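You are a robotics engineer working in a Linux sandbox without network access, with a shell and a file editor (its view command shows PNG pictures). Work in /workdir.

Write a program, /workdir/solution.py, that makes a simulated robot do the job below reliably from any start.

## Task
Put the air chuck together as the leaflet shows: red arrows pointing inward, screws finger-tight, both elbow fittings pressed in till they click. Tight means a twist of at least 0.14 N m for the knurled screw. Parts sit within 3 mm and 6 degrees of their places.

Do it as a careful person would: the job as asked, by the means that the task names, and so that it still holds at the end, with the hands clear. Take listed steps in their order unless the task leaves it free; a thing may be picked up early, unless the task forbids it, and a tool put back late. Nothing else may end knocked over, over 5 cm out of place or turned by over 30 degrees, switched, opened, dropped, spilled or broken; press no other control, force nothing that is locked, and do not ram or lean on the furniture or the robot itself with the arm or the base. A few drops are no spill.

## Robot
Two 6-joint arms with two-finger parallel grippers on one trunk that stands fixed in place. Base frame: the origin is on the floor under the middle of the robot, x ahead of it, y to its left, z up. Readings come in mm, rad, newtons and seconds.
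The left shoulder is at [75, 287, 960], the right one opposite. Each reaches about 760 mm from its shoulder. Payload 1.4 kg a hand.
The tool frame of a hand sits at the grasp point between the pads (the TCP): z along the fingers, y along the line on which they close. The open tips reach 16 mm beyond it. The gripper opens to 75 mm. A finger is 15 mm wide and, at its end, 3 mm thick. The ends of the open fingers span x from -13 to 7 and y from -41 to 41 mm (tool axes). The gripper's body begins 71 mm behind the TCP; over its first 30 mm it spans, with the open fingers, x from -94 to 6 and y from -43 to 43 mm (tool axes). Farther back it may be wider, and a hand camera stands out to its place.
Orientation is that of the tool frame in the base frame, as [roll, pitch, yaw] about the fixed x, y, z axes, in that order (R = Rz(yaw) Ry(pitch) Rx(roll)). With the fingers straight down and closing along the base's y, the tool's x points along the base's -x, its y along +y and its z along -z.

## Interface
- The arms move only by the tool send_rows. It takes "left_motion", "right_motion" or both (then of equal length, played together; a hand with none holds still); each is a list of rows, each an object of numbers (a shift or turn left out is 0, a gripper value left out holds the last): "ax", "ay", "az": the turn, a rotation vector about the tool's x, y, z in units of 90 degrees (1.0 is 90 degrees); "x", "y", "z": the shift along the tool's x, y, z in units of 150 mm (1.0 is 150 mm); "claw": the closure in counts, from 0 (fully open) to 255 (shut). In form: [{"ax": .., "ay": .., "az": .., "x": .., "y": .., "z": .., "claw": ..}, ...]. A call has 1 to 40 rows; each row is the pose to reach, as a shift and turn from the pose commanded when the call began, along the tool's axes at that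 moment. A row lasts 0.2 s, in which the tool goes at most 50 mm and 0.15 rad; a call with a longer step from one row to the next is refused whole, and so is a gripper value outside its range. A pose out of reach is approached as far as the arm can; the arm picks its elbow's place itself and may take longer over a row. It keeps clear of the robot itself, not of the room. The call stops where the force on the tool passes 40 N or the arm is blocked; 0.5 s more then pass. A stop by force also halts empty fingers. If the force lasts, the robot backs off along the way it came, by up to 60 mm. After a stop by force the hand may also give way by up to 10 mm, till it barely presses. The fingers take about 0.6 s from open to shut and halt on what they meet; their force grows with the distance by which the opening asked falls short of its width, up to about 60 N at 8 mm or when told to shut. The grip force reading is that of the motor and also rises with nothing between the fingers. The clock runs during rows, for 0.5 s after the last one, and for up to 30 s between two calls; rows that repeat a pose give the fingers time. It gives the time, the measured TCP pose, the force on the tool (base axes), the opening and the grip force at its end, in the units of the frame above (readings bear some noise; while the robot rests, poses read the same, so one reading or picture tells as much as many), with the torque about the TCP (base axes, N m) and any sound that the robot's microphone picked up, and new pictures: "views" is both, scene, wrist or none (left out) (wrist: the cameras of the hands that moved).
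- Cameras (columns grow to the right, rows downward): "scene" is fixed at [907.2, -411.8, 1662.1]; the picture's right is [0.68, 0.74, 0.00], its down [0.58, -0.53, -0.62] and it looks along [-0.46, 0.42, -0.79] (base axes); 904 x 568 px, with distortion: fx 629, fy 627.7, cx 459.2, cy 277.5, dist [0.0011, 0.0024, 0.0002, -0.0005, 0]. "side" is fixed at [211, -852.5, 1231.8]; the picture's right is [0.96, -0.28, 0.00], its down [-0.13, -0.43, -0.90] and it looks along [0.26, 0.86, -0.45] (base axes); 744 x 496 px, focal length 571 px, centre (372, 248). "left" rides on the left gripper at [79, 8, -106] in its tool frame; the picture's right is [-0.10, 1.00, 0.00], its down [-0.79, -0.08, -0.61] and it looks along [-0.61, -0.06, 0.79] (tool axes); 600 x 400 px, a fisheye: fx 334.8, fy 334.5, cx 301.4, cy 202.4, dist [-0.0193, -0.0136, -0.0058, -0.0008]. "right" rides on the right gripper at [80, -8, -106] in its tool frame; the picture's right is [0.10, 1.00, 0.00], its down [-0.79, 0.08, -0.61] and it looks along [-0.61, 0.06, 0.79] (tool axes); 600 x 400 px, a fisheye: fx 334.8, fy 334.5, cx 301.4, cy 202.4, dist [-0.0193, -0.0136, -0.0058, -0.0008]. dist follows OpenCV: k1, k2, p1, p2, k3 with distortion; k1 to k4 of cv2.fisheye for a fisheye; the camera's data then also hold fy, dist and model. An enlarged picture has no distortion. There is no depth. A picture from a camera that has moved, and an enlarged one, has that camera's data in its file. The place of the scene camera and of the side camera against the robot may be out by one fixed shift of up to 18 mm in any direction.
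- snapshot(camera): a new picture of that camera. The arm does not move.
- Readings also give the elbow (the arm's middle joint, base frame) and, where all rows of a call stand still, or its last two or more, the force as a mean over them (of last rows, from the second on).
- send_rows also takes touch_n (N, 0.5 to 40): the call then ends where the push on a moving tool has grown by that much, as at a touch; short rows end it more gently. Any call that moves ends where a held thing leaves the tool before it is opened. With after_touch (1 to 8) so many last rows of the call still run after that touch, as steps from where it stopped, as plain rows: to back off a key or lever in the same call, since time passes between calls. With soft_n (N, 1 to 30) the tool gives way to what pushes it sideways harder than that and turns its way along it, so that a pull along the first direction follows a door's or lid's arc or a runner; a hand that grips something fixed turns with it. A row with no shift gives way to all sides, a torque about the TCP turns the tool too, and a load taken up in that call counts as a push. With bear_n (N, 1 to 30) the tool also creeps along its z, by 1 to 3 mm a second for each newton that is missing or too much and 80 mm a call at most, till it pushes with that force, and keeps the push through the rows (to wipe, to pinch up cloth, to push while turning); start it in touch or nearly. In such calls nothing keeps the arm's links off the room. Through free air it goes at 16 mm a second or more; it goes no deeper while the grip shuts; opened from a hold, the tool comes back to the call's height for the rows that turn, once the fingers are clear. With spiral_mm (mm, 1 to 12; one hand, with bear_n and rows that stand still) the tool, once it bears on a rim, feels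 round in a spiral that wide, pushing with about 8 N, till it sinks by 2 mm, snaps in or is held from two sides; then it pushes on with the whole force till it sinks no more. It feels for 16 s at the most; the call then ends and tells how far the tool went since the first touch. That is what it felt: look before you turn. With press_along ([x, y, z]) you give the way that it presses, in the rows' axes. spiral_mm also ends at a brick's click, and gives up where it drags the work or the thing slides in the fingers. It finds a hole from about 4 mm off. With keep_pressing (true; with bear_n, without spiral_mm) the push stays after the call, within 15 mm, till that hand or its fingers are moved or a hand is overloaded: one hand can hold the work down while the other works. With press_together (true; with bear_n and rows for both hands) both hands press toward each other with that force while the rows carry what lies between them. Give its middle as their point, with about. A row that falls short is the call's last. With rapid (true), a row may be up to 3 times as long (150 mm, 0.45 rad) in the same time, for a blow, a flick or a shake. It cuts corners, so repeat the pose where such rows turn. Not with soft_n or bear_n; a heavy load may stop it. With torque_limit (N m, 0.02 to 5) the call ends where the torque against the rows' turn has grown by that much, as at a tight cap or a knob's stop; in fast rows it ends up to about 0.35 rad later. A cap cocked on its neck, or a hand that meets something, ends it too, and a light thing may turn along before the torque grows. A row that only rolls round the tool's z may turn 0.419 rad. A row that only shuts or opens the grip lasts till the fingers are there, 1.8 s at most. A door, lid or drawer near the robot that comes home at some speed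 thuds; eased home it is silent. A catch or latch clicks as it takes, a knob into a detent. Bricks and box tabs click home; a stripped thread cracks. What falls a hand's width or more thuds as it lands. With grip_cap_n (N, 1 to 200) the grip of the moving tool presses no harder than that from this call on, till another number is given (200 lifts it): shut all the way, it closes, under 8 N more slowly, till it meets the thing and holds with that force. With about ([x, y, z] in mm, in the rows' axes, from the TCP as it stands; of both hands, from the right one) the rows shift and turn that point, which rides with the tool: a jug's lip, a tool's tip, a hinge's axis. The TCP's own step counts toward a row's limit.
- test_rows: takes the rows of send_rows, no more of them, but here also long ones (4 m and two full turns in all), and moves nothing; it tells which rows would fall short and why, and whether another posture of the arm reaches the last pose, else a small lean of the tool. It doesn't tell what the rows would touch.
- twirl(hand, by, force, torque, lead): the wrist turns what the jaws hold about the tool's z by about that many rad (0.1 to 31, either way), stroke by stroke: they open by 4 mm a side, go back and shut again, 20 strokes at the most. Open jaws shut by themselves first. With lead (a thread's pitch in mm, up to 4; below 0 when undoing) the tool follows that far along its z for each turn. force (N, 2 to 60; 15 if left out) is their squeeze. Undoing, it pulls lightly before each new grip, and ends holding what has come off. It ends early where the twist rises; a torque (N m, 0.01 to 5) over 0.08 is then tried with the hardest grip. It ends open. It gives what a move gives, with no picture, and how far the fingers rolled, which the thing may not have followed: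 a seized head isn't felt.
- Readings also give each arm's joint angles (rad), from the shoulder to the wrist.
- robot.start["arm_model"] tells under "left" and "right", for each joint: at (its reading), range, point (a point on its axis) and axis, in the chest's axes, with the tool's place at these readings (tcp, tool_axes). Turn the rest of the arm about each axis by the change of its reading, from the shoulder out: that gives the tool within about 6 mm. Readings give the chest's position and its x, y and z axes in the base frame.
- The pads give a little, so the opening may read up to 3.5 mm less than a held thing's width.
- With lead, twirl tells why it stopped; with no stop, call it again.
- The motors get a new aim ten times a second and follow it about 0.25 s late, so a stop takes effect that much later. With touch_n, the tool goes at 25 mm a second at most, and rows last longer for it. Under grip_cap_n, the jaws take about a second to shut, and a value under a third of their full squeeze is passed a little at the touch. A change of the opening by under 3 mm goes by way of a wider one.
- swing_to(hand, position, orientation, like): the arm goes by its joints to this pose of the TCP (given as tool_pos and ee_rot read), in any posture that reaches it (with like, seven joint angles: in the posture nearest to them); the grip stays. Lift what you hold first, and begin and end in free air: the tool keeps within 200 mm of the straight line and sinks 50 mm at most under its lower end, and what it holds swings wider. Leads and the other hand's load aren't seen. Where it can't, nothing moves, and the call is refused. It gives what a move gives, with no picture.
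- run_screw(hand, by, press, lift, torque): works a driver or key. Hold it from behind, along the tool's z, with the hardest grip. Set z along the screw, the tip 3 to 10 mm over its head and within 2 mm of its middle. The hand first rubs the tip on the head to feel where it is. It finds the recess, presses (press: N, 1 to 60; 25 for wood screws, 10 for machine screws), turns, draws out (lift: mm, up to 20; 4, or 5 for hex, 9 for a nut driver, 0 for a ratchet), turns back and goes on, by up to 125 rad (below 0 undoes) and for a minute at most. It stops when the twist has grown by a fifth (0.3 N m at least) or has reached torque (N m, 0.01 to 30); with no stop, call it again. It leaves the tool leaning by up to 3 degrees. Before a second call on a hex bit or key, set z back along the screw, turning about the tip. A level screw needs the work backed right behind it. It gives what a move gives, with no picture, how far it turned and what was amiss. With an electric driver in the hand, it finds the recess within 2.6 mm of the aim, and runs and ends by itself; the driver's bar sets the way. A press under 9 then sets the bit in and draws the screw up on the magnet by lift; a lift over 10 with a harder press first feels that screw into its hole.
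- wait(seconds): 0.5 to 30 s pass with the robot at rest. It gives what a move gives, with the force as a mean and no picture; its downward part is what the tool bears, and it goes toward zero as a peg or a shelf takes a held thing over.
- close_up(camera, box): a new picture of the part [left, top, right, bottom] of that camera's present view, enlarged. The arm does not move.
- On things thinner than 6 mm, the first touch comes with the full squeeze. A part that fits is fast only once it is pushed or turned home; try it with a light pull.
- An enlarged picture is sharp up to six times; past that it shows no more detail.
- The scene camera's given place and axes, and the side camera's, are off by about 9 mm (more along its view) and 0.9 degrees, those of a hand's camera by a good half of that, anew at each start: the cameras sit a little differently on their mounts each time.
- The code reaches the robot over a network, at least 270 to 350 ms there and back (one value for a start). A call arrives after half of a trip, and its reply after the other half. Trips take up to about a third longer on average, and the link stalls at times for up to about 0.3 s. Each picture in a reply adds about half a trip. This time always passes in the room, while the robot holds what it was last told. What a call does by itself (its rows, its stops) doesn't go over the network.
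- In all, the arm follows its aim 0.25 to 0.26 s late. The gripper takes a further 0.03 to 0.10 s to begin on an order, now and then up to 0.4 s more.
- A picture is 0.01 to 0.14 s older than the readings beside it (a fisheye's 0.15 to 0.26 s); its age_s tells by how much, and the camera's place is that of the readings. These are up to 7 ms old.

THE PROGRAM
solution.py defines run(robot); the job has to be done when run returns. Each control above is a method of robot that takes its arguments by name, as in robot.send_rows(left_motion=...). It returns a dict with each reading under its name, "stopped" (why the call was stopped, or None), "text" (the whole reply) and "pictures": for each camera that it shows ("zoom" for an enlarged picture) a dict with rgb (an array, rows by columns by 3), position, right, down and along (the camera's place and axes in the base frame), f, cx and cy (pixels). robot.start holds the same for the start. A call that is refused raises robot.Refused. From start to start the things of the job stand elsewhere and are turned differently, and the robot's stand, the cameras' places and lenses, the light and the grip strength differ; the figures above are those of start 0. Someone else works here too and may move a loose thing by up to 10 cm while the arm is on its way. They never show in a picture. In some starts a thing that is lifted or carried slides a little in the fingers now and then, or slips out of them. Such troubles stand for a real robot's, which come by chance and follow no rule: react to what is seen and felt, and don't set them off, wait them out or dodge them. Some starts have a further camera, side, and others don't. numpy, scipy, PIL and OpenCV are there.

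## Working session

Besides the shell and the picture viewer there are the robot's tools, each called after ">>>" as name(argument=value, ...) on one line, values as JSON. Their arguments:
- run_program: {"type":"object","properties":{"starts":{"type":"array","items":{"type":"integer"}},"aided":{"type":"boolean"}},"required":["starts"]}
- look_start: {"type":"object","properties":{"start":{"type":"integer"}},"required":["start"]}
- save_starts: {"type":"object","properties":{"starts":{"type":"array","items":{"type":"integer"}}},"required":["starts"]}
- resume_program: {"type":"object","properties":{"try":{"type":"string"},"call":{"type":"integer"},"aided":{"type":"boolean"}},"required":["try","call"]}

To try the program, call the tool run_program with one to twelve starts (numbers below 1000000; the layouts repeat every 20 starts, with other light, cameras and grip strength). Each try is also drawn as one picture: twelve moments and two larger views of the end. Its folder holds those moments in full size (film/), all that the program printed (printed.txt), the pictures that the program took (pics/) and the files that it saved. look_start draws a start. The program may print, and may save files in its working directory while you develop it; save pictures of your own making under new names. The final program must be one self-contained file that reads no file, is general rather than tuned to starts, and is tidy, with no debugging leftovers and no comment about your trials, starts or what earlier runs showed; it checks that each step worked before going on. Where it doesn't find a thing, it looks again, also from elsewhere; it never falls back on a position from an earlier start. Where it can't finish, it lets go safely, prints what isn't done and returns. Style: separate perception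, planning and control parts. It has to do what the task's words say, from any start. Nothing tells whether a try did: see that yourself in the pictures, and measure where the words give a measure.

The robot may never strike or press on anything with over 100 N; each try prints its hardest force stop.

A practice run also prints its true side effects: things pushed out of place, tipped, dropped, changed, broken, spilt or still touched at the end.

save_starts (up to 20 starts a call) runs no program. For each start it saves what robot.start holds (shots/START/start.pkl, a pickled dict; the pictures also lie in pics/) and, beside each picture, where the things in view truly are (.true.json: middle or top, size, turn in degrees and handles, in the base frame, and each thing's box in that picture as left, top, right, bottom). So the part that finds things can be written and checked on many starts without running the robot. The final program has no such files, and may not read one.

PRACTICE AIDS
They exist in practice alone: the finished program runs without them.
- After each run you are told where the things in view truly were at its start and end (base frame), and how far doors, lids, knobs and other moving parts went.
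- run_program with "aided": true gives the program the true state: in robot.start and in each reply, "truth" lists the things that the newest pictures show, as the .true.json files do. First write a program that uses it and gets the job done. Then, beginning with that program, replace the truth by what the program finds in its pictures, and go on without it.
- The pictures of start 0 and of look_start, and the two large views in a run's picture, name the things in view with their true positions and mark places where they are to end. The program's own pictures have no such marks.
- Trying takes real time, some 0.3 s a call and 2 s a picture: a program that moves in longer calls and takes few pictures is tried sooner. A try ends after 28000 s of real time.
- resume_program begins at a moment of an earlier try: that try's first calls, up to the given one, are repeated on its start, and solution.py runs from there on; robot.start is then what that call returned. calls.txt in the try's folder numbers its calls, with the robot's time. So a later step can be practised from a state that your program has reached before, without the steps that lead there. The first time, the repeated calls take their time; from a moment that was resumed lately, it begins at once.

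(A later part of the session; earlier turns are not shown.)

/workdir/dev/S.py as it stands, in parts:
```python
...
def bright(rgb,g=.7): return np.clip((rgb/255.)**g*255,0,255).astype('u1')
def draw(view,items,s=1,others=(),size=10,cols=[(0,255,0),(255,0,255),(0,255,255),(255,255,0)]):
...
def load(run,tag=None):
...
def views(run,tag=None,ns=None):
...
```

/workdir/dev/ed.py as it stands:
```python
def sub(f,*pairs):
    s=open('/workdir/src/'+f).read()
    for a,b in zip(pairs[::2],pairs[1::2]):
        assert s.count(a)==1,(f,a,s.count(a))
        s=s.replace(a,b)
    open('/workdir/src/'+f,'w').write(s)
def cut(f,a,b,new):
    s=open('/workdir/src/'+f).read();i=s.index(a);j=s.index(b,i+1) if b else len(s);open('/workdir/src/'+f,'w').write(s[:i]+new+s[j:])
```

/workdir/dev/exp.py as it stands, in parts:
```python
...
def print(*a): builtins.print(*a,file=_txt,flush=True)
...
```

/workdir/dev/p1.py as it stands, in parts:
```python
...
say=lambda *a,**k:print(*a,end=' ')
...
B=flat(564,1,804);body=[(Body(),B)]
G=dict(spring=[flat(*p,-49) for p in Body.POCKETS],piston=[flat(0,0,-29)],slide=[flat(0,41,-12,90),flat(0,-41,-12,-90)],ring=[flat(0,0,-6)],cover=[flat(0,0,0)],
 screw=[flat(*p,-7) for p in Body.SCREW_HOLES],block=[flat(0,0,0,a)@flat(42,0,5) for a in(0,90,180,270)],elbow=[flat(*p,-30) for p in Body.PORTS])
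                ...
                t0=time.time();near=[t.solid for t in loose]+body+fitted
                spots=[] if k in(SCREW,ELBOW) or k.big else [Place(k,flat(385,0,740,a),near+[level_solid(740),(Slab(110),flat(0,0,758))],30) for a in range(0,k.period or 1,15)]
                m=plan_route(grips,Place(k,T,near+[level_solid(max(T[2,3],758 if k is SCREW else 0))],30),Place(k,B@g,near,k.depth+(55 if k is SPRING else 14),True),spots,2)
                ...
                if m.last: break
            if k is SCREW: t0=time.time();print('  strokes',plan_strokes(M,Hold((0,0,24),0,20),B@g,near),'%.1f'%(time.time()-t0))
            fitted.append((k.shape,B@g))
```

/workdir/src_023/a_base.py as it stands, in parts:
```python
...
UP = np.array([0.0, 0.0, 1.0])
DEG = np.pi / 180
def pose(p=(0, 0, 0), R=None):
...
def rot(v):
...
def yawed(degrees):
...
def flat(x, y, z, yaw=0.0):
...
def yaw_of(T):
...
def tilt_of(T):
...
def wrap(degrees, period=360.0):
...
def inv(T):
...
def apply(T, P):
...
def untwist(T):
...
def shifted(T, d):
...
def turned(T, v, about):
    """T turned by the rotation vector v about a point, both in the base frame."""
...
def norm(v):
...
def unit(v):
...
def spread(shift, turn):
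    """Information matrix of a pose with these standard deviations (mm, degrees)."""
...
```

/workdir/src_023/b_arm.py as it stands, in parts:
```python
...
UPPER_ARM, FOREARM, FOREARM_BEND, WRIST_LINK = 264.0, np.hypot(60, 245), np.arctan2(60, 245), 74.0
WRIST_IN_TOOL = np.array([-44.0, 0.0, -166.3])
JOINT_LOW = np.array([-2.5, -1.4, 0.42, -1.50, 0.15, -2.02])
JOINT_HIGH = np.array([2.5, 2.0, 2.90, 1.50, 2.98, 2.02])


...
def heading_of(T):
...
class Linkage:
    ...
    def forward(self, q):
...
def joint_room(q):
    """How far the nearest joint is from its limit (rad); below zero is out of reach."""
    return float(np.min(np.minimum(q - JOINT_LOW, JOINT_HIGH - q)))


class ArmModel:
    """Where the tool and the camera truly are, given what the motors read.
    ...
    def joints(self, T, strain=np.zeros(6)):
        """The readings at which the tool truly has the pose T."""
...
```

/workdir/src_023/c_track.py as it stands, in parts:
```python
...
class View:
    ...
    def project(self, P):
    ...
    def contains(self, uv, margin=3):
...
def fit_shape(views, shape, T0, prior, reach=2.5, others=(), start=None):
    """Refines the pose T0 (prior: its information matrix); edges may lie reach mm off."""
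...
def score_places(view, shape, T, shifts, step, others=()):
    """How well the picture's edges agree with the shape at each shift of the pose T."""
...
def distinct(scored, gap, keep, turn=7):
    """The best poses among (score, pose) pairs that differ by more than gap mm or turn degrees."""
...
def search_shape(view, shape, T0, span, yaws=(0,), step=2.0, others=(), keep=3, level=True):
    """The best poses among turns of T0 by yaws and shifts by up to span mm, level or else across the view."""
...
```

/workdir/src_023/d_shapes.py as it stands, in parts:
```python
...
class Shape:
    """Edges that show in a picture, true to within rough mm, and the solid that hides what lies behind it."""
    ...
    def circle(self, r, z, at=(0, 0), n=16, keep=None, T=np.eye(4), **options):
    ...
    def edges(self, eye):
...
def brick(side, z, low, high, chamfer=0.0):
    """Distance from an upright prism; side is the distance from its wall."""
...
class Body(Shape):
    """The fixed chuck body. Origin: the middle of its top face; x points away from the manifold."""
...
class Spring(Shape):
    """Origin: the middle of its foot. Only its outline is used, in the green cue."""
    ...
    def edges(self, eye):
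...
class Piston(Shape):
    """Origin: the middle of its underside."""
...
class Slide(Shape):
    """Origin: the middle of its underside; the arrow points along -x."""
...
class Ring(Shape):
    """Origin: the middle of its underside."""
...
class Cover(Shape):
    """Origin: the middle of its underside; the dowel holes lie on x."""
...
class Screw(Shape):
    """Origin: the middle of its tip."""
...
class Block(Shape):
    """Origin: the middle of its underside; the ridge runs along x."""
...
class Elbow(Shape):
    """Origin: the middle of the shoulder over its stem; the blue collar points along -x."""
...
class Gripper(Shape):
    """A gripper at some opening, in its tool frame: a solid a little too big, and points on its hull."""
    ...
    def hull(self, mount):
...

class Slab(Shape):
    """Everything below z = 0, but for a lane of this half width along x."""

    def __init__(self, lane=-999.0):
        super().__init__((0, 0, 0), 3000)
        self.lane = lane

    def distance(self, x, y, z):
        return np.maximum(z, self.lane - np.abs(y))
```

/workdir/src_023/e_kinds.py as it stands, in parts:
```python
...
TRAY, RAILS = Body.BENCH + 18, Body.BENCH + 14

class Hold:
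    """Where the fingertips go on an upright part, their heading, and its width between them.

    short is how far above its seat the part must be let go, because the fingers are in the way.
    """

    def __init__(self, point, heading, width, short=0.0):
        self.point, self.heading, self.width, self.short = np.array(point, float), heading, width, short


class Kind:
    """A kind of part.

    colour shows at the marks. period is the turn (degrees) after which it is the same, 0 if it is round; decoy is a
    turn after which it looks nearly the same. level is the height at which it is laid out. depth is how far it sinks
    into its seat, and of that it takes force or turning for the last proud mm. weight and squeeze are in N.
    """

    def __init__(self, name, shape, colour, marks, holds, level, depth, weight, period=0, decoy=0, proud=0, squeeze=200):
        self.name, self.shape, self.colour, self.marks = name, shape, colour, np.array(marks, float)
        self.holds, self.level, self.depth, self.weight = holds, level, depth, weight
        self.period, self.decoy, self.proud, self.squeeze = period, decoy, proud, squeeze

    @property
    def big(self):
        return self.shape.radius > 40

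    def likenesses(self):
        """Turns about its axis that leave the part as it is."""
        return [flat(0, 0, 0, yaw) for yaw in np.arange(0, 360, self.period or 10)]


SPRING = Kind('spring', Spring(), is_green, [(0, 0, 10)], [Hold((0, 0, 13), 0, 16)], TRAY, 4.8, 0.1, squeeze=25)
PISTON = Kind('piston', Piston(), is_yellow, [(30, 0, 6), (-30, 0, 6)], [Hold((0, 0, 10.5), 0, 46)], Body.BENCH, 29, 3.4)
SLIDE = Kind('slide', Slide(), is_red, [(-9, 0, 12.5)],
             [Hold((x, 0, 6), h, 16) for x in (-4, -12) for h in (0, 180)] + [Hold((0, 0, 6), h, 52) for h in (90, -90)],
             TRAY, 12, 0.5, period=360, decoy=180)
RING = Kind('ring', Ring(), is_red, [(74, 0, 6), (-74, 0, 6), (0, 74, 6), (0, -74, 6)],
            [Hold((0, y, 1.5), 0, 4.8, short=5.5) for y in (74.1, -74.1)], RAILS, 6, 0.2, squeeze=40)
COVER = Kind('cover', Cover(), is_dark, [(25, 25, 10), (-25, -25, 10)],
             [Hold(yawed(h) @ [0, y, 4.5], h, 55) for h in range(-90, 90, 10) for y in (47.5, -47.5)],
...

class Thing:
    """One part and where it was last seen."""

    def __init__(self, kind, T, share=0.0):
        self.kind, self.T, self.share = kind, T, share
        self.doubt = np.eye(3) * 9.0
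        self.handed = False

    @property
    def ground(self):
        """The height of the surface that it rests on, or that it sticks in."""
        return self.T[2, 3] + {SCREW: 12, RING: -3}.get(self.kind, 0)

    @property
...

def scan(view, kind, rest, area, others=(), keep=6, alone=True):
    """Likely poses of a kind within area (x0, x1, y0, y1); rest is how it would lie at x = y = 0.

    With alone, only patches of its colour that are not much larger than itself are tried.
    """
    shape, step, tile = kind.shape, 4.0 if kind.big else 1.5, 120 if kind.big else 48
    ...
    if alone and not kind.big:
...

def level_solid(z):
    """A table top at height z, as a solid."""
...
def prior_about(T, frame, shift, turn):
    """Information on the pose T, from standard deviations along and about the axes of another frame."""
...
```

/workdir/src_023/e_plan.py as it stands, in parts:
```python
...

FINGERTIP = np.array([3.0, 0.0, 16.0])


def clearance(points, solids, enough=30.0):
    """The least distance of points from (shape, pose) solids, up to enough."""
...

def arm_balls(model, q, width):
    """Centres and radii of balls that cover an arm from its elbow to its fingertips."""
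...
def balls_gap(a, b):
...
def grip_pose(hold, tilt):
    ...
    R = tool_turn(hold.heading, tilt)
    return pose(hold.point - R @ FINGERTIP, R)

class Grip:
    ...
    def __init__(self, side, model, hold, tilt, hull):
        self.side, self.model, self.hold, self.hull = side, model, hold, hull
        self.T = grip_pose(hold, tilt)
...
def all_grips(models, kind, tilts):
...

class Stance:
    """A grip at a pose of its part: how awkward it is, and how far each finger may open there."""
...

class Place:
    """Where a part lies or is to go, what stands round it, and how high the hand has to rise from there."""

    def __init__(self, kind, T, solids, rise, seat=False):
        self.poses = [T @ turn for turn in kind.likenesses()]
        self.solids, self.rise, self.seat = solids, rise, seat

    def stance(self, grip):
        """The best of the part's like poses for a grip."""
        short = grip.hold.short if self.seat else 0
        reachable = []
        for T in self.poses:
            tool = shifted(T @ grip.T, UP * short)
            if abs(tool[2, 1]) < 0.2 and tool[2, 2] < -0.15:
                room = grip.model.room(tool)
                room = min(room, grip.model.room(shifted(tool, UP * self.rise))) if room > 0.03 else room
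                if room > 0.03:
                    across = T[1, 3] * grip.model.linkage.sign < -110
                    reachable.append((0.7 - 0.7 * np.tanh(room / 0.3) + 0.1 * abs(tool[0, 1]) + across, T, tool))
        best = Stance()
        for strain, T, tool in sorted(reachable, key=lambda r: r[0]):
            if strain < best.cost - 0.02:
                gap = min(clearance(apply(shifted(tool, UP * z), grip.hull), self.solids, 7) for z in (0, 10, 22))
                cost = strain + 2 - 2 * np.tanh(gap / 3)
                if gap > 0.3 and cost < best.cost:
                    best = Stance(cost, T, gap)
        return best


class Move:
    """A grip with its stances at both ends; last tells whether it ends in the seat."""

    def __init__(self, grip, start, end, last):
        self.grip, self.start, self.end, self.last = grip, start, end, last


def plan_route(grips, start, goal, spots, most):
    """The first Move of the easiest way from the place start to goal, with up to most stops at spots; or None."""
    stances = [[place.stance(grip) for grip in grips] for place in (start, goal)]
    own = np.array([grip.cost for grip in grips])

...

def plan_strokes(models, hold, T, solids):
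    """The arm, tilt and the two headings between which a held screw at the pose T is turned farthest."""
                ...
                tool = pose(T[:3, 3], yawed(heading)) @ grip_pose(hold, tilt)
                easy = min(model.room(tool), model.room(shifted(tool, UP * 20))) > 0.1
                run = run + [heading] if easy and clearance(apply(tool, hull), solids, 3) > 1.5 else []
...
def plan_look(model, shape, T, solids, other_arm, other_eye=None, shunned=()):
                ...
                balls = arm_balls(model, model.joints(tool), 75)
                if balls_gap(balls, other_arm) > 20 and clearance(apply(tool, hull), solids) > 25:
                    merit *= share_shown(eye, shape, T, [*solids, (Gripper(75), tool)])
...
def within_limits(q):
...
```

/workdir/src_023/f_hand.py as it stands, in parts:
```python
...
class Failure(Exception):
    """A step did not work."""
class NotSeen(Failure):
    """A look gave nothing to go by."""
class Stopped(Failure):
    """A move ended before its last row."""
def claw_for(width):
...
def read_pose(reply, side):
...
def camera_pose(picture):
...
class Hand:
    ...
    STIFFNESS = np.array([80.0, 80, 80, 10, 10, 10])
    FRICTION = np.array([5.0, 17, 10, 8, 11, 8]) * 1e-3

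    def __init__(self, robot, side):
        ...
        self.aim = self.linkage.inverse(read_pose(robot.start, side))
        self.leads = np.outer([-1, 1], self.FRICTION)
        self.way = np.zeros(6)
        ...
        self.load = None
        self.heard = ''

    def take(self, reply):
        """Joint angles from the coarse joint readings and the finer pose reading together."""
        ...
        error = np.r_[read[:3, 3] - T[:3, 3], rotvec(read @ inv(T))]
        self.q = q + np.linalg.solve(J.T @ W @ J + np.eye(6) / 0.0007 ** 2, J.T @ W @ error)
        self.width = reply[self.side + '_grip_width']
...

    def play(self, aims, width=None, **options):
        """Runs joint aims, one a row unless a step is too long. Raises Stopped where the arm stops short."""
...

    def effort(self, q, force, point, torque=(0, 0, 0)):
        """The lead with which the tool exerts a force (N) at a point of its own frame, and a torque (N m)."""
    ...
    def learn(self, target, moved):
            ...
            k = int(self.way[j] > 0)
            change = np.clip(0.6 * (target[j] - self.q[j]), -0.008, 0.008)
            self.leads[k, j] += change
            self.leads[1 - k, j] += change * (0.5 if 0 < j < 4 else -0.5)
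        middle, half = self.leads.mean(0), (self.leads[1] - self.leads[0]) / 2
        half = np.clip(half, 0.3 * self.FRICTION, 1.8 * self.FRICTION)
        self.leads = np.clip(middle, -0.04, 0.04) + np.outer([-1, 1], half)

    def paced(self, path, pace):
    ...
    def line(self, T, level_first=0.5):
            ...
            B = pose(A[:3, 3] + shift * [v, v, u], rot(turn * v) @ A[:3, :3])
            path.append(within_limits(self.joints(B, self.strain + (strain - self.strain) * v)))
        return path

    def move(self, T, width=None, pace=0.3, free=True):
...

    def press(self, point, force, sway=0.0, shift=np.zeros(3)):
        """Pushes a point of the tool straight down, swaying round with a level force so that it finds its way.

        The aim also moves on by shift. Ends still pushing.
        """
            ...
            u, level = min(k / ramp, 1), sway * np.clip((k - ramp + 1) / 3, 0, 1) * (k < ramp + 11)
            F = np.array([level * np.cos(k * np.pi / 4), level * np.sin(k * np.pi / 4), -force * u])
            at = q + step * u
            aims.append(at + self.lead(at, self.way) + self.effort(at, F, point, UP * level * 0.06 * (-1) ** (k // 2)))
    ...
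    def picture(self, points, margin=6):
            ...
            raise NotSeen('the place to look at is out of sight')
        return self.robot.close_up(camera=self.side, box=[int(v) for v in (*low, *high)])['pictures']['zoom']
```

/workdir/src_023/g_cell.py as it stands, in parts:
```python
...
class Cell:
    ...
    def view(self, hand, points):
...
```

```bash
cd /workdir/dev; cat > e1.py <<'E'
from ed import *
sub('b_arm.py','JOINT_LOW = np.array([-2.5, -1.4, 0.42, -1.50, 0.15, -2.02])\n',
'''# The elbow stays well bent: near the straight, the joints' friction reads as a great force on the tool.
JOINT_LOW = np.array([-2.5, -1.4, 0.57, -1.50, 0.15, -2.02])
ELBOW_RESERVE = np.array([0, 0, 0.09, 0, 0, 0])
''','np.minimum(q - JOINT_LOW, JOINT_HIGH - q)','np.minimum(q - JOINT_LOW - ELBOW_RESERVE, JOINT_HIGH - q)',
'WRIST_IN_TOOL = np.array([-44.0, 0.0, -166.3])\n','WRIST_IN_TOOL = np.array([-44.0, 0.0, -166.3])\nFINGERTIP = np.array([3.0, 0.0, 16.0])\nFINGER_HEEL = np.array([-5.0, 0.0, 16.0])\n')
sub('e_plan.py','FINGERTIP = np.array([3.0, 0.0, 16.0])\n\n','')
sub('f_hand.py',
"FRICTION = np.array([5.0, 17, 10, 8, 11, 8]) * 1e-3","FRICTION = np.outer([-1, 1], [4.8, 14.5, 7.5, 7.8, 10.2, 6.5]) * 1e-3",
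"self.leads = np.outer([-1, 1], self.FRICTION)","self.leads = self.FRICTION.copy()",
"        self.heard = ''\n","        self.shut = False\n        self.heard = ''\n",
"""        self.q = q + np.linalg""","""        self.reading = {'position': list(reply[self.side + '_tool_pos']), 'orientation': list(reply[self.side + '_ee_rot']),
                        'like': list(reply[self.side + '_joint angles'])}
        self.q = q + np.linalg""",
"""    def effort(self""","""    def anchor(self):
        \"\"\"Makes the present pose the commanded one, which a row that fell short has left unknown.\"\"\"
        self.order(self.robot.swing_to, hand=self.side, **self.reading)
        self.aim, self.adrift = self.q.copy(), False

    def effort(self""",
"        self.shut = False\n","        self.shut = self.adrift = False\n",
"""            change = np.clip(0.6 * (target[j] - self.q[j]), -0.008, 0.008)""","""            change = np.clip(0.6 * (target[j] - self.q[j]), -0.006, 0.006)""",
"""        middle, half = self.leads.mean(0), (self.leads[1] - self.leads[0]) / 2
        half = np.clip(half, 0.3 * self.FRICTION, 1.8 * self.FRICTION)
        self.leads = np.clip(middle, -0.04, 0.04) + np.outer([-1, 1], half)
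""","""        middle, half = self.leads.mean(0), (self.leads[1] - self.leads[0]) / 2
        half = np.clip(half, 0.55 * self.FRICTION[1], 1.45 * self.FRICTION[1])
        self.leads = np.clip(middle, -0.009, 0.009) + np.outer([-1, 1], half)
""",
"""            path.append(within_limits(self.joints(B, self.strain + (strain - self.strain) * v)))
        return path
""","""            path.append(self.reach(B, self.strain + (strain - self.strain) * v))
        return path

    def reach(self, T, strain):
        \"\"\"Joint angles that take the fingertips to their place in the pose T; the tool leans out if it is too far.\"\"\"
        tip = apply(T, FINGERTIP)
        axis = unit(np.cross(tip - self.linkage.points[0], UP))
        for lean in np.arange(0, 20, 0.25):
            q = self.joints(turned(T, axis * lean * DEG, tip), strain)
            if q[2] > JOINT_LOW[2] + 0.01:
                break
        return within_limits(q)
""",
"""    def press(self, point, force, sway=0.0, shift=np.zeros(3)):
        \"\"\"Pushes a point of the tool straight down, swaying round with a level force so that it finds its way.

        The aim also moves on by shift. Ends still pushing.""","""    def press(self, point, force, sway=0.0, shift=np.zeros(3), aside=np.zeros(3)):
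        \"\"\"Pushes a point of the tool down, swaying round with a level force so that it finds its way.

        The aim also moves on by shift, and the force aside is added. Ends still pushing.""",
"-force * u])\n","-force * u]) + aside * u\n",
"""        return self.robot.close_up(camera=self.side, box=[int(v) for v in (*low, *high)])['pictures']['zoom']""",
"""        try:
            return self.robot.close_up(camera=self.side, box=[int(v) for v in (*low, *high)])['pictures']['zoom']
        except self.robot.Refused as refusal:
            raise NotSeen(str(refusal)) from None""")
cut('f_hand.py','    def play(','    def anchor(','''    def order(self, control, **arguments):
        """Calls a control of the robot and takes in its readings."""
        try:
            reply = control(**arguments)
        except self.robot.Refused as refusal:
            raise Failure(str(refusal)) from None
        self.take(reply)
        self.other.take(reply)
        self.heard += str(reply.get('heard', ''))
        return reply

    def rows(self, aims):
        """The aims with as many between them as it takes to make no row too long."""
        rows = [self.aim]
        for aim in aims:
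            for n in range(2, 99):
                steps = np.linspace(rows[-1], aim, n)
                poses = [self.linkage.forward(q) for q in steps]
                if max(map(row_length, poses, poses[1:])) < 1.03:
                    break
            rows += list(steps[1:])
        return rows[1:]

    def play(self, aims, width=None, **options):
        """Runs joint aims, one a row unless a step is too long. Raises Stopped where the arm stops short."""
        rows = self.rows(aims)
        self.shut = self.shut if width is None else width == 0
        for first in range(0, len(rows), 40):
            base, motion = inv(self.linkage.forward(self.aim)), []
            for q in rows[first:first + 40]:
                step = untwist(base @ self.linkage.forward(q)) / np.repeat([150, np.pi / 2], 3)
                motion.append(dict(zip(('x', 'y', 'z', 'ax', 'ay', 'az'), map(float, step))))
                if width is not None:
                    motion[-1]['claw'] = claw_for(width)
            reply = self.order(self.robot.send_rows, **{self.side + '_motion': motion}, **options)
            self.aim = np.array(q)
            if reply['stopped'] or 'out of reach' in reply['text']:
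                self.aim, self.way, self.adrift = self.q.copy(), np.zeros(6), not reply['stopped']
                raise Stopped(reply['stopped'] or f'the {self.side} arm fell short')
        return reply

''')
# ---- kinds
cut('e_kinds.py','class Hold:','class Thing:','''class Hold:
    """Where the point tip of the fingers goes on an upright part, their heading, and its width between them.

    short is how far above its seat the part must be let go, because the fingers are in the way. With snug, the part
    is lowered that far short of its seat and then pushed that way against a wall.
    """

    def __init__(self, point, heading, width, tip=FINGERTIP, short=0.0, snug=(0, 0, 0)):
        self.point, self.heading, self.width = np.array(point, float), heading, width
        self.tip, self.short, self.snug = tip, short, np.array(snug, float)


class Kind:
    """A kind of part.

    colour shows at the marks. period is the turn (degrees) after which it is the same, 0 if it is round; decoy is a
    turn after which it looks nearly the same. level is the height at which it is laid out. depth is how far it sinks
    into its seat, and of that it takes force or turning for the last proud mm. weight and squeeze are in N. tumbles
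    are the turns (degrees about x and y) by which it may come to rest otherwise than upright.
    """

    def __init__(self, name, shape, colour, marks, holds, level, depth, weight, period=0, decoy=0, proud=0, squeeze=200,
                 tumbles=()):
        self.name, self.shape, self.colour, self.marks = name, shape, colour, np.array(marks, float)
        self.holds, self.level, self.depth, self.weight = holds, level, depth, weight
        self.period, self.decoy, self.proud, self.squeeze = period, decoy, proud, squeeze
        self.points = np.vstack([shape.edges(eye)[0] for eye in 300 * np.array([[1, 1, 1], [-1, -1, -1], [1, -1, 0.1]])])
        turns = [pose(R=rot(np.array([*turn, 0]) * DEG)) for turn in tumbles]
        self.tumbles = [shifted(T, -apply(T, shape.middle) * [1, 1, 0] - UP * apply(T, self.points)[:, 2].min()) for T in turns]
        self.rests = [np.eye(4)] * (not proud) + self.tumbles

    @property
    def big(self):
        return self.shape.radius > 40

    def likenesses(self):
        """Turns about its axis that leave the part as it is."""
        return [flat(0, 0, 0, yaw) for yaw in np.arange(0, 360, self.period or 10)]

    def misfit(self, T, goal):
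        """How far the part's middle (mm) and its turn (degrees) in the pose T are from the pose goal."""
        X, middle = inv(goal) @ T, self.shape.middle
        yaw = wrap(yaw_of(X), self.period) if self.period else 0
        return apply(X, middle) - middle, np.hypot(tilt_of(X), yaw)


SPRING = Kind('spring', Spring(), is_green, [(0, 0, 10)], [Hold((0, 0, 13), 0, 16)], TRAY, 4.8, 0.1, squeeze=25,
              tumbles=[(0, 90)])
PISTON = Kind('piston', Piston(), is_yellow, [(30, 0, 6), (-30, 0, 6)], [Hold((0, 0, 10.5), 0, 46)], Body.BENCH, 29, 3.4)
SLIDE = Kind('slide', Slide(), is_red, [(-9, 0, 12.5)],
             [Hold((x, 0, 6), h, 16, snug=(2.2, 0, 0)) for x in (-4, -12) for h in (0, 180)]
             + [Hold((0, 0, 6), h, 52) for h in (90, -90)],
             TRAY, 12.7, 0.7, period=360, decoy=180, tumbles=[(90, 0), (-90, 0), (180, 0)])
RING = Kind('ring', Ring(), is_red, [(74, 0, 6), (-74, 0, 6), (0, 74, 6), (0, -74, 6)],
            [Hold((0, 74.1 * a, 1.5), 0, 4.8, FINGER_HEEL, 5.5, (0, 0.4 * a, 0)) for a in (1, -1)], RAILS, 6, 0.2, squeeze=40)
COVER = Kind('cover', Cover(), is_dark, [(25, 25, 10), (-25, -25, 10)],
             [Hold(yawed(h) @ [0, y, 4.5], h, 55) for h in range(-90, 90, 10) for y in (47.5, -47.5)],
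             RAILS, 8, 4.3, period=180, decoy=90)
SCREW = Kind('screw', Screw(), is_dark, [(0, 0, 28)], [Hold((0, 0, 22), 0, 20)], TRAY - 12, 17, 0.3, proud=7,
             tumbles=[(0, 90), (0, 180)])
BLOCK = Kind('block', Block(), is_grey, [(0, 0, 22)], [Hold((0, 0, 11), 0, 12), Hold((0, 0, 11), 90, 24)],
             TRAY, 5, 0.4, period=180, tumbles=[(90, 0), (0, 90)])
ELBOW = Kind('elbow', Elbow(), is_white, [(0, 0, 22)],
             [Hold((0, 0, 9), 0, 14)] + [Hold((-5.75, 0, 12), h, 25.5) for h in (90, -90)],
             TRAY, 11, 0.1, period=360, proud=5, tumbles=[(90, 0), (-90, 0)])
KINDS = [SPRING, SLIDE, RING, PISTON, COVER, SCREW, ELBOW, BLOCK]


''')
sub('e_kinds.py','''    """One part and where it was last seen."""''','''    """One part and where it was last seen; it is handed once a hand has put it down, and astray if it got there otherwise."""''',
"        self.handed = False\n","        self.handed = self.astray = False\n",
"""        return self.T[2, 3] + {SCREW: 12, RING: -3}.get(self.kind, 0)
""","""        if self.kind.proud and tilt_of(self.T) < 30:
            return self.T[2, 3] + (12 if self.kind is SCREW else 0)
        return apply(self.T, self.kind.points)[:, 2].min()
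""")
cut('e_kinds.py','def scan(','def level_solid(','''def scan(view, kind, rest, spots, others=(), keep=6):
    """Likely poses of a kind that lies like the pose rest, shifted to one of the spots and turned about the upright."""
    shape, upright = kind.shape, tilt_of(rest) < 10
    step, tile, turn = (4.0, 120, 20) if kind.big else (1.5, 48, 12)
    scale = view.scale(spots.mean(0))
    gate = kind.colour(cv2.blur(view.rgb, (3, 3)).astype(np.float32)) | (not upright and kind in (SLIDE, BLOCK))
    gate = cv2.dilate(gate.astype(np.uint8), np.ones((2 * int(scale * step) + 3,) * 2))
    tiles, scored = np.floor(spots[:, :2] / tile) @ [1, 1000], []
    for shifts in (spots[tiles == k] for k in np.unique(tiles)):
        for yaw in np.arange(0, (kind.period if upright else 360) or 1, turn):
            T = flat(0, 0, 0, yaw) @ rest
            uv = view.project(apply(T, kind.marks) + shifts[:, None])
            at = np.clip(uv, 0, view.size - 1).astype(int)
            marked = shifts[(view.contains(uv) & (gate[at[..., 1], at[..., 0]] > 0)).mean(1) >= 0.5]
            if len(marked):
                centre = marked[len(marked) // 2]
                score = score_places(view, shape, shifted(T, centre), marked - centre, step, others)
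                scored += [(score[i], shifted(T, marked[i])) for i in np.argsort(-score)[:40:4] if score[i] > 0.06]
    return distinct(scored, shape.radius, keep, turn=181)


def refine(view, kind, T, others=(), span=3.0, turn=10, height=2.0, lean=0.7):
    """The best fit of a resting thing near the pose T."""
    turns = kind.period or tilt_of(T) > 10
    yaws = np.arange(-turn, turn + 1, 5) if turns else [0]
    starts = search_shape(view, kind.shape, T, span, yaws, 2.0 if kind.big else 1.0, others)
    if kind.decoy and turn:
        starts += [turned(S, S[:3, 2] * kind.decoy * DEG, apply(S, kind.shape.middle)) for S in starts]
    fits = [fit_shape(view, kind.shape, S, prior_about(S, pose(S[:3, 3]), [6, 6, height], [lean, lean, 8 if turns else 0.01]),
                      4 if kind.big else 2, others) for S in starts]
    return max(fits, key=lambda fit: fit.share)


def refine_askew(view, kind, T, others):
    """The best fit of a thing near the pose T that may lean on something and lie higher or lower."""
    fit = refine(view, kind, T, others, 4 if kind.big else 2, height=8, lean=3)
    for lean in (14, 7, 3.5) if fit.share > 0.25 else ():
        middle, fits = apply(fit.T, kind.shape.middle), [fit]
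        for heading in range(0, 360, 60):
            S = turned(fit.T, yawed(heading)[0] * lean * DEG, middle)
            S = search_shape(view, kind.shape, S, 6 if kind.big else 2, step=2.0 if kind.big else 1.0, others=others)[0]
            fits.append(fit_shape(view, kind.shape, S, prior_about(S, pose(middle), 8, 6), 5 if kind.big else 2.5, others))
        best = max(fits, key=lambda f: f.share)
        fit = best if best.share > fit.share + 0.03 else fit
    return fit


''')
# ---- planning
cut('e_plan.py','def clearance(','def arm_balls(','''def distances(points, solids, enough=30.0):
    """The distance of each point from (shape, pose) solids, up to enough."""
    least = np.full(len(points), float(enough))
    for shape, T in solids:
        P = apply(inv(T), points)
        near = np.linalg.norm(P - shape.middle, axis=1) < shape.radius + enough
        if near.any():
            least[near] = np.minimum(least[near], shape.distance(*P[near].T))
    return least


def clearance(points, solids, enough=30.0):
    return float(distances(points, solids, enough).min())


''')
sub('e_plan.py','hold.point - R @ FINGERTIP','hold.point - R @ hold.tip',
"self.side, self.model, self.hold, self.hull = side, model, hold, hull","self.side, self.model, self.hold, self.tilt, self.hull = side, model, hold, tilt, hull",
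"balls_gap(balls, other_arm) > 20","balls_gap(balls, other_arm) > 36")
cut('e_plan.py','class Stance:','def plan_strokes(','''class Place:
    """Where a part lies or is to go, what stands round it, and how high the hand has to rise from there."""

    def __init__(self, kind, T, solids, rise, seat=False):
        self.poses = np.array([T @ turn for turn in kind.likenesses()])
        self.solids, self.rise, self.seat = solids, rise, seat

    def tool(self, grip, T):
        return shifted(T @ grip.T, UP * grip.hold.short * self.seat)

    def gap(self, tool, hull):
        return min(clearance(apply(shifted(tool, UP * z), hull), self.solids, 7) for z in (0, 10, 22))

    def stance(self, grip):
        """The best of the part's like poses for a grip, after how awkward it is."""
        down = self.poses[:, 2, :3] @ grip.T[:3, :3]
        reachable, best = [], (np.inf, None)
        for T in self.poses[(np.abs(down[:, 1]) < 0.45) & (down[:, 2] < -0.5)]:
            tool = self.tool(grip, T)
            room = grip.model.room(tool)
            room = min(room, grip.model.room(shifted(tool, UP * self.rise)) + 0.05) if room > 0.02 else room
            if room > 0.02:
                across = T[1, 3] * grip.model.linkage.sign < -110
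                awkward = 0.1 * abs(tool[0, 1]) + abs(tool[2, 1]) + across
                reachable.append((0.7 - 0.7 * np.tanh(room / 0.3) + awkward, T, tool))
        for strain, T, tool in sorted(reachable, key=lambda r: r[0]):
            if strain < best[0] - 0.02:
                gap = self.gap(tool, grip.hull)
                cost = strain + 2 - 2 * np.tanh(gap / 3)
                if gap > 0.3 and cost < best[0]:
                    best = (cost, T)
        return best


class Stance:
    """The pose in which a grip takes or leaves a part at a place; there each finger opens by spare mm."""

    def __init__(self, place, grip):
        self.T = place.stance(grip)[1]
        spares = np.array([1.6, 2.7, 4, 5.5, 7])
        hulls = [Gripper(grip.hold.width + 2 * spare).hull(grip.model.mount) for spare in spares]
        gaps = np.array([place.gap(place.tool(grip, self.T), hull) for hull in hulls])
        self.spare = spares[gaps >= np.minimum(gaps[0] - 0.3, spares - 1)].max()


class Move:
    """A grip that takes a part from one place to another; last tells whether that is its seat."""

    def __init__(self, grip, start, end):
        self.grip, self.start, self.end, self.last = grip, Stance(start, grip), Stance(end, grip), end.seat


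def plan_route(grips, start, goal, spots, most):
    """The first Move of the easiest way from the place start to goal, with up to most stops at spots; or None."""
    own = np.array([grip.cost for grip in grips])
    first, last = (np.array([place.stance(grip)[0] for grip in grips]) for place in (start, goal))
    first += own
    k = np.argmin(first + last)
    best, least = (k, goal), first[k] + last[k]
    if least > 2.3 and spots and most and np.isfinite(first.min()):
        useful = np.isfinite(np.minimum(first, last)) | (most > 1)
        table = np.array([[spot.stance(grip)[0] if use else np.inf for grip, use in zip(grips, useful)] for spot in spots])
        onward = last
        for _ in range(most):
            via = table + np.min(table + own + onward, axis=1, keepdims=True)
            spot, k = np.unravel_index(np.argmin(via + first), via.shape)
            if via[spot, k] + first[k] < least:
                best, least = (k, spots[spot]), via[spot, k] + first[k]
            onward = via.min(0)
    say('route cost %.2f' % least)  #DBG
    return Move(grips[best[0]], start, best[1]) if np.isfinite(least) else None


''')
sub('e_plan.py',"easy = min(model.room(tool), model.room(shifted(tool, UP * 20))) > 0.1","easy = model.room(tool) > 0.06")
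cut('d_shapes.py','class Slab(',None,'''class Slab(Shape):
    """Everything below z = 0, but for an opening of this half length and half width."""

    def __init__(self, half_x=-999.0, half_y=-999.0):
        super().__init__((0, 0, 0), 3000)
        self.half_x, self.half_y = half_x, half_y

    def distance(self, x, y, z):
        return np.maximum(z, np.minimum(self.half_x - np.abs(x), self.half_y - np.abs(y)))
''')
E
python e1.py; sed -i 's/Slab(110)/Slab(999,110)/; s/flat(0,41,-12,90),flat(0,-41,-12,-90)/flat(0,41,-12.7,90),flat(0,-41,-12.7,-90)/; s/Hold((0,0,24),0,20)/Hold((0,0,23),0,20)/' p1.py; python p1.py 0 | cut -c1-150
```

```text
route cost 1.17 spring [28.  0.] left True tilt 44 hd -40 -10 [ 0.  0. 13.] 16 spare 7.0 7.0 room 0.62 0.56 2.2s
route cost 2.59 spring [-14.  24.] left False tilt 8 hd -0 -0 [ 0.  0. 13.] 16 spare 7.0 7.0 room 0.95 0.73 4.4s
route cost 1.79 spring [-14.  24.] right True tilt 44 hd -0 90 [ 0.  0. 13.] 16 spare 7.0 2.7 room 0.83 0.15 3.6s
route cost 1.86 spring [-14. -24.] left True tilt 44 hd 50 -90 [ 0.  0. 13.] 16 spare 7.0 2.7 room 0.61 0.16 2.9s
route cost 1.00 piston [0. 0.] left True tilt 40 hd 4 -10 [ 0.  0. 10.] 46 spare 7.0 5.5 room 0.81 0.61 2.1s
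route cost 3.14 slide [ 0. 41.] left False tilt 4 hd -86 15 [0. 0. 6.] 52 spare 7.0 7.0 room 0.79 0.67 30.1s
route cost 2.11 slide [ 0. 41.] left True tilt 44 hd -75 -90 [-12.   0.   6.] 16 spare 7.0 4.0 room 0.82 0.13 1.5s
route cost 2.54 slide [  0. -41.] left True tilt 52 hd -4 -90 [-12.   0.   6.] 16 spare 7.0 7.0 room 0.34 0.13 20.1s
route cost 3.98 ring [0. 0.] left True tilt 0 hd -110 -140 [  0. -74.   2.] 4.8 spare 7.0 7.0 room 0.21 0.14 4.7s
route cost 2.19 cover [0. 0.] right True tilt 28 hd -11 -0 [  0. -48.   4.] 55 spare 7.0 7.0 room 0.75 0.29 5.3s
route cost 1.98 screw [42. 42.] right True tilt 48 hd -30 30 [ 0.  0. 22.] 20 spare 7.0 7.0 room 0.61 0.42 1.6s
  strokes ('left', 52, 30, -80) 0.5
route cost 1.70 screw [ 42. -42.] right True tilt 36 hd -0 20 [ 0.  0. 22.] 20 spare 7.0 7.0 room 0.57 0.32 1.4s
  strokes ('right', 52, 80, -30) 0.5
route cost 1.52 screw [-42.  42.] right True tilt 32 hd -0 30 [ 0.  0. 22.] 20 spare 7.0 7.0 room 0.67 0.42 2.1s
  strokes ('left', 40, 45, -105) 1.1
route cost 1.27 screw [-42. -42.] right True tilt 24 hd -0 10 [ 0.  0. 22.] 20 spare 7.0 7.0 room 0.93 0.48 2.2s
  strokes ('right', 40, 105, -45) 1.1
route cost 1.74 block [42.  0.] right True tilt 44 hd 3 -0 [ 0.  0. 11.] 12 spare 7.0 7.0 room 0.26 0.28 0.4s
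route cost 1.78 block [ 0. 42.] right True tilt 40 hd 87 -0 [ 0.  0. 11.] 24 spare 7.0 7.0 room 0.41 0.19 0.4s
route cost 1.25 block [-42.   0.] right True tilt 28 hd 3 -0 [ 0.  0. 11.] 12 spare 7.0 7.0 room 0.49 0.35 0.5s
route cost 1.48 block [ -0. -42.] right True tilt 32 hd -93 -0 [ 0.  0. 11.] 24 spare 7.0 7.0 room 0.31 0.40 0.4s
route cost 0.90 elbow [-106.   25.] right True tilt 24 hd -3 -0 [0. 0. 9.] 14 spare 7.0 7.0 room 0.61 0.57 0.6s
route cost 0.84 elbow [-106.  -25.] right True tilt 16 hd -3 -0 [0. 0. 9.] 14 spare 7.0 7.0 room 0.85 0.60 0.6s
```

```bash
cd /workdir/dev; cat > a4.py <<'E'
from S import *
st=pickle.load(open('/workdir/shots/0/start.pkl','rb'))
M={s:ArmModel(s,inv(read_pose(st,s))@camera_pose(st['pictures'][s])) for s in('left','right')}
B=flat(564,1,804);near=[(Body(),B),(Piston(),B@flat(0,0,-29))]+[(Slide(),B@flat(0,0,0,a)@flat(42,0,-12.7)) for a in(90,-90)]
a=Place(RING,flat(642,214,754),near+[level_solid(754)],30);b=Place(RING,B@flat(0,0,-6),near,20,True)
for g in all_grips(M,RING,range(0,45,8)):
    if g.side=='left':
        o=[]
        for p in(a,b):
            c,T=p.stance(g)
            o+=['%.2f'%c]+(['hd %.0f room %.2f gap %.1f'%(heading_of(T@g.T),g.model.room(p.tool(g,T)),p.gap(p.tool(g,T),g.hull))] if T is not None else [])
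        print(g.hold.point,g.tilt,*o)
E
python a4.py
```

```text
[ 0.  74.1  1.5] 0 1.50 hd 90 room 0.19 gap 1.5 1.91 hd 70 room 0.13 gap 1.0
[ 0.  74.1  1.5] 8 inf inf
[ 0.  74.1  1.5] 16 inf inf
[ 0.  74.1  1.5] 24 inf inf
[ 0.  74.1  1.5] 32 inf inf
[ 0.  74.1  1.5] 40 inf inf
[  0.  -74.1   1.5] 0 1.46 hd -110 room 0.21 gap 1.5 1.82 hd -140 room 0.14 gap 1.0
[  0.  -74.1   1.5] 8 inf inf
[  0.  -74.1   1.5] 16 inf inf
[  0.  -74.1   1.5] 24 inf inf
[  0.  -74.1   1.5] 32 inf inf
[  0.  -74.1   1.5] 40 inf inf
```

```bash
cd /workdir/dev; python - <<'E'
from ed import *
sub('b_arm.py','FINGER_HEEL = np.array([-5.0, 0.0, 16.0])','FINGER_CORNER = np.array([7.0, 0.0, 16.0])')
sub('e_kinds.py','[Hold((0, 74.1 * a, 1.5), 0, 4.8, FINGER_HEEL, 5.5, (0, 0.4 * a, 0)) for a in (1, -1)], RAILS, 6, 0.2, squeeze=40)',
 '[Hold((-4, 74 * a, 1.2), 0, 4.8, FINGER_CORNER, 5.8, (0, 0.4 * a, 0)) for a in (1, -1)], RAILS, 6, 0.2, squeeze=40)')
E
python a4.py; cat > a5.py <<'E'
from S import *
import itertools
def say(*a): pass
V=[]
for r in (100,101,105,107,110,111):
    V+=[v for v in views(f'023_start{r}','inspect') if isinstance(v.items[0][0],Ring)]
for rough in (.12,.25,.4,.6):
    Ring.rough=rough
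    print(rough,[round(fit_shape(v,Ring(),v.items[0][1],spread(1,1),2.5,[v.items[1]]).share,2) for v in V])
cv2.imwrite('t.png',np.hstack([draw(v,v.items[:1],1,[v.items[1]]) for v in (V[2],V[3])])[...,::-1])
E
python a5.py
```

```text
[-4.  74.   1.2] 0 1.65 hd 90 room 0.19 gap 1.2 1.88 hd 70 room 0.14 gap 1.0
[-4.  74.   1.2] 8 1.78 hd 90 room 0.13 gap 1.2 inf
[-4.  74.   1.2] 16 1.66 hd 60 room 0.18 gap 1.2 1.95 hd 40 room 0.10 gap 1.0
[-4.  74.   1.2] 24 1.40 hd 40 room 0.40 gap 1.2 1.48 hd -0 room 0.27 gap 1.1
[-4.  74.   1.2] 32 1.29 hd 10 room 0.55 gap 1.2 1.30 hd -0 room 0.58 gap 1.1
[-4.  74.   1.2] 40 1.25 hd -0 room 0.73 gap 1.2 1.28 hd -0 room 0.81 gap 1.1
[ -4.  -74.    1.2] 0 1.60 hd -110 room 0.22 gap 1.2 1.79 hd -140 room 0.15 gap 1.0
[ -4.  -74.    1.2] 8 1.78 hd -110 room 0.13 gap 1.2 inf
[ -4.  -74.    1.2] 16 1.67 hd -80 room 0.18 gap 1.2 1.99 hd -100 room 0.10 gap 1.0
[ -4.  -74.    1.2] 24 1.42 hd -50 room 0.38 gap 1.2 1.59 hd -80 room 0.34 gap 1.0
[ -4.  -74.    1.2] 32 1.32 hd -30 room 0.58 gap 1.2 1.47 hd -60 room 0.57 gap 1.0
[ -4.  -74.    1.2] 40 1.27 hd -10 room 0.66 gap 1.2 1.43 hd -30 room 0.61 gap 1.0
0.12 [0.76, 0.84, 0.79, 0.87, 0.92, 0.96, 1.0, 0.79, 0.74, 0.87, 0.68, 0.89]
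0.25 [0.76, 0.83, 0.79, 0.87, 0.92, 0.96, 1.0, 0.79, 0.74, 0.87, 0.69, 0.89]
0.4 [0.87, 0.94, 0.89, 0.95, 0.99, 0.99, 1.03, 0.85, 0.83, 0.96, 0.85, 0.94]
0.6 [0.96, 1.0, 0.95, 1.01, 1.03, 1.03, 1.05, 0.95, 0.89, 1.02, 0.96, 1.01]
```

View /workdir/dev/t.png

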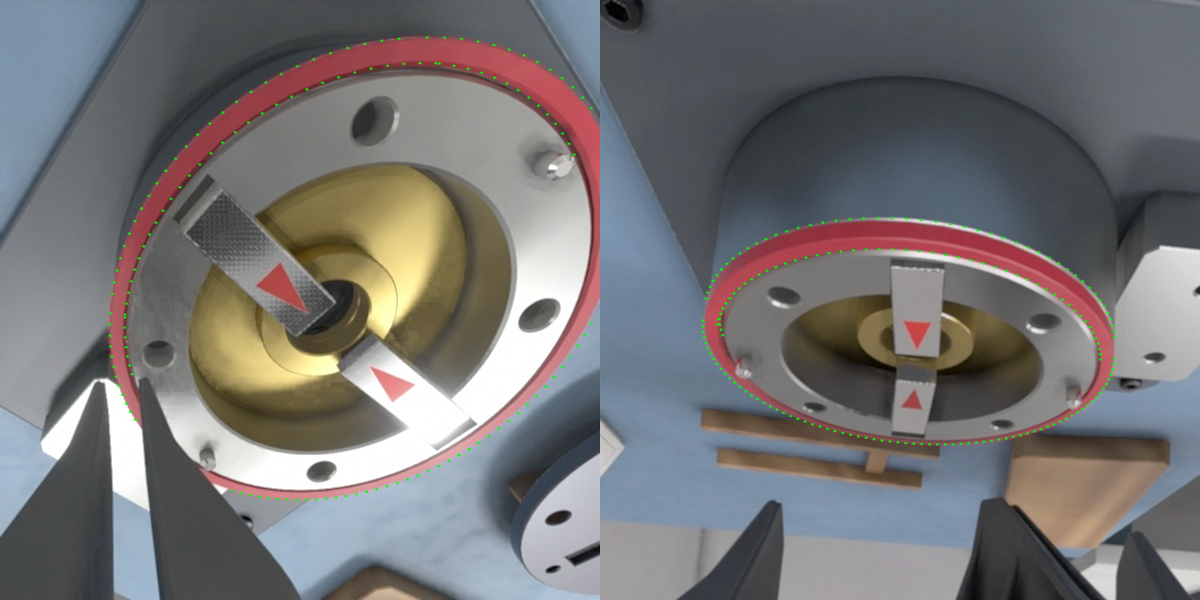

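```bash
cd /workdir/dev; cat > a5.py <<'E'
from S import *
import itertools
def say(*a): pass
P=[]
for r in (101,105,107,108,109,110):
    P.append([v for v in views(f'023_start{r}','inspect') if isinstance(v.items[0][0],Ring)])
    P.append([v for v in views(f'023_start{r}','measure') if isinstance(v.items[0][0],Ring)][:2])
class R2(Ring):
    def __init__(s,ro,ri,h):
        Shape.__init__(s,(0,0,3),77)
        for r in (ro,ri):
            for z in(3-h/2,3+h/2): s.circle(r,z,n=120)
    def distance(s,x,y,z): return brick(np.abs(np.hypot(x,y)-73.8)-1.9,z,.5,5.5)
R2.rough=.2
def sc(p):
    F=[fit_shape(V,R2(*p),V[0].items[0][1],spread(1,1),1.5,[V[0].items[1]]) for V in P]
    return np.mean([f.share for f in F]),[apply(inv(V[0].items[1][1]),f.T[:3,3]).round(1).tolist() for V,f in zip(P,F)][::2]
p=np.array([76.5,71.7,6.]);b=sc(p);print(b)
for d in(.4,.2):
    go=True
    while go:
        go=False
        for k in range(3):
            for s in(d,-d):
                q=p.copy();q[k]+=s;c=sc(q)
                if c[0]>b[0]: p,b,go=q,c,True
    print(p,b)
E
python a5.py
```

```text
(np.float64(0.643294841969221), [[0.6, -0.2, -6.2], [1.0, -0.1, -6.8], [-0.8, 0.1, -5.7], [0.2, -0.5, -6.0], [0.0, 0.7, -6.7], [-0.5, -0.2, -5.9]])
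[76.1 70.9  4.8] (np.float64(0.8491165905688843), [[0.6, 0.5, -6.2], [0.3, 0.1, -6.2], [-0.3, 0.6, -6.4], [-0.4, 0.1, -6.3], [-0.2, 0.2, -6.1], [-0.2, 0.5, -6.2]])
[76.1 70.9  4.8] (np.float64(0.8491165905688843), [[0.6, 0.5, -6.2], [0.3, 0.1, -6.2], [-0.3, 0.6, -6.4], [-0.4, 0.1, -6.3], [-0.2, 0.2, -6.1], [-0.2, 0.5, -6.2]])
```

```bash
cd /workdir/dev; python - <<'E'
import json
for s in (0,1,2,3):
  for t in json.load(open(f'/workdir/shots/{s}/pics/000_scene.true.json'))['things']:
    if 'ring' in t['name'] and 'spring' not in t['name']: print({k:v for k,v in t.items() if k!='box'})
E
cat > a6.py <<'E'
from S import *
V=[v for v in views('023_start105','look') if isinstance(v.items[0][0],Ring)][-1:]+[v for v in views('023_start109','look') if isinstance(v.items[0][0],Ring)][1:2]
cv2.imwrite('t.png',np.hstack([bright(v.rgb) for v in V])[...,::-1])
E
python a6.py
```

```text
{'name': 'red seal ring', 'centre': [642.0, 214.0, 757.0], 'size': [153.0, 153.0, 6.0], 'yaw': -100.0, 'tilt': 0, 'foot_top_z': [754.0, 760.0]}
{'name': 'red seal ring', 'centre': [633.0, 262.0, 757.0], 'size': [153.0, 153.0, 6.0], 'yaw': -93.0, 'tilt': 0, 'foot_top_z': [754.0, 760.0]}
{'name': 'red seal ring', 'centre': [624.0, 209.0, 757.0], 'size': [153.0, 153.0, 6.0], 'yaw': -103.0, 'tilt': 0, 'foot_top_z': [754.0, 760.0]}
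{'name': 'red seal ring', 'centre': [622.0, 204.0, 757.0], 'size': [153.0, 153.0, 6.0], 'yaw': -101.0, 'tilt': 0, 'foot_top_z': [754.0, 760.0]}
```

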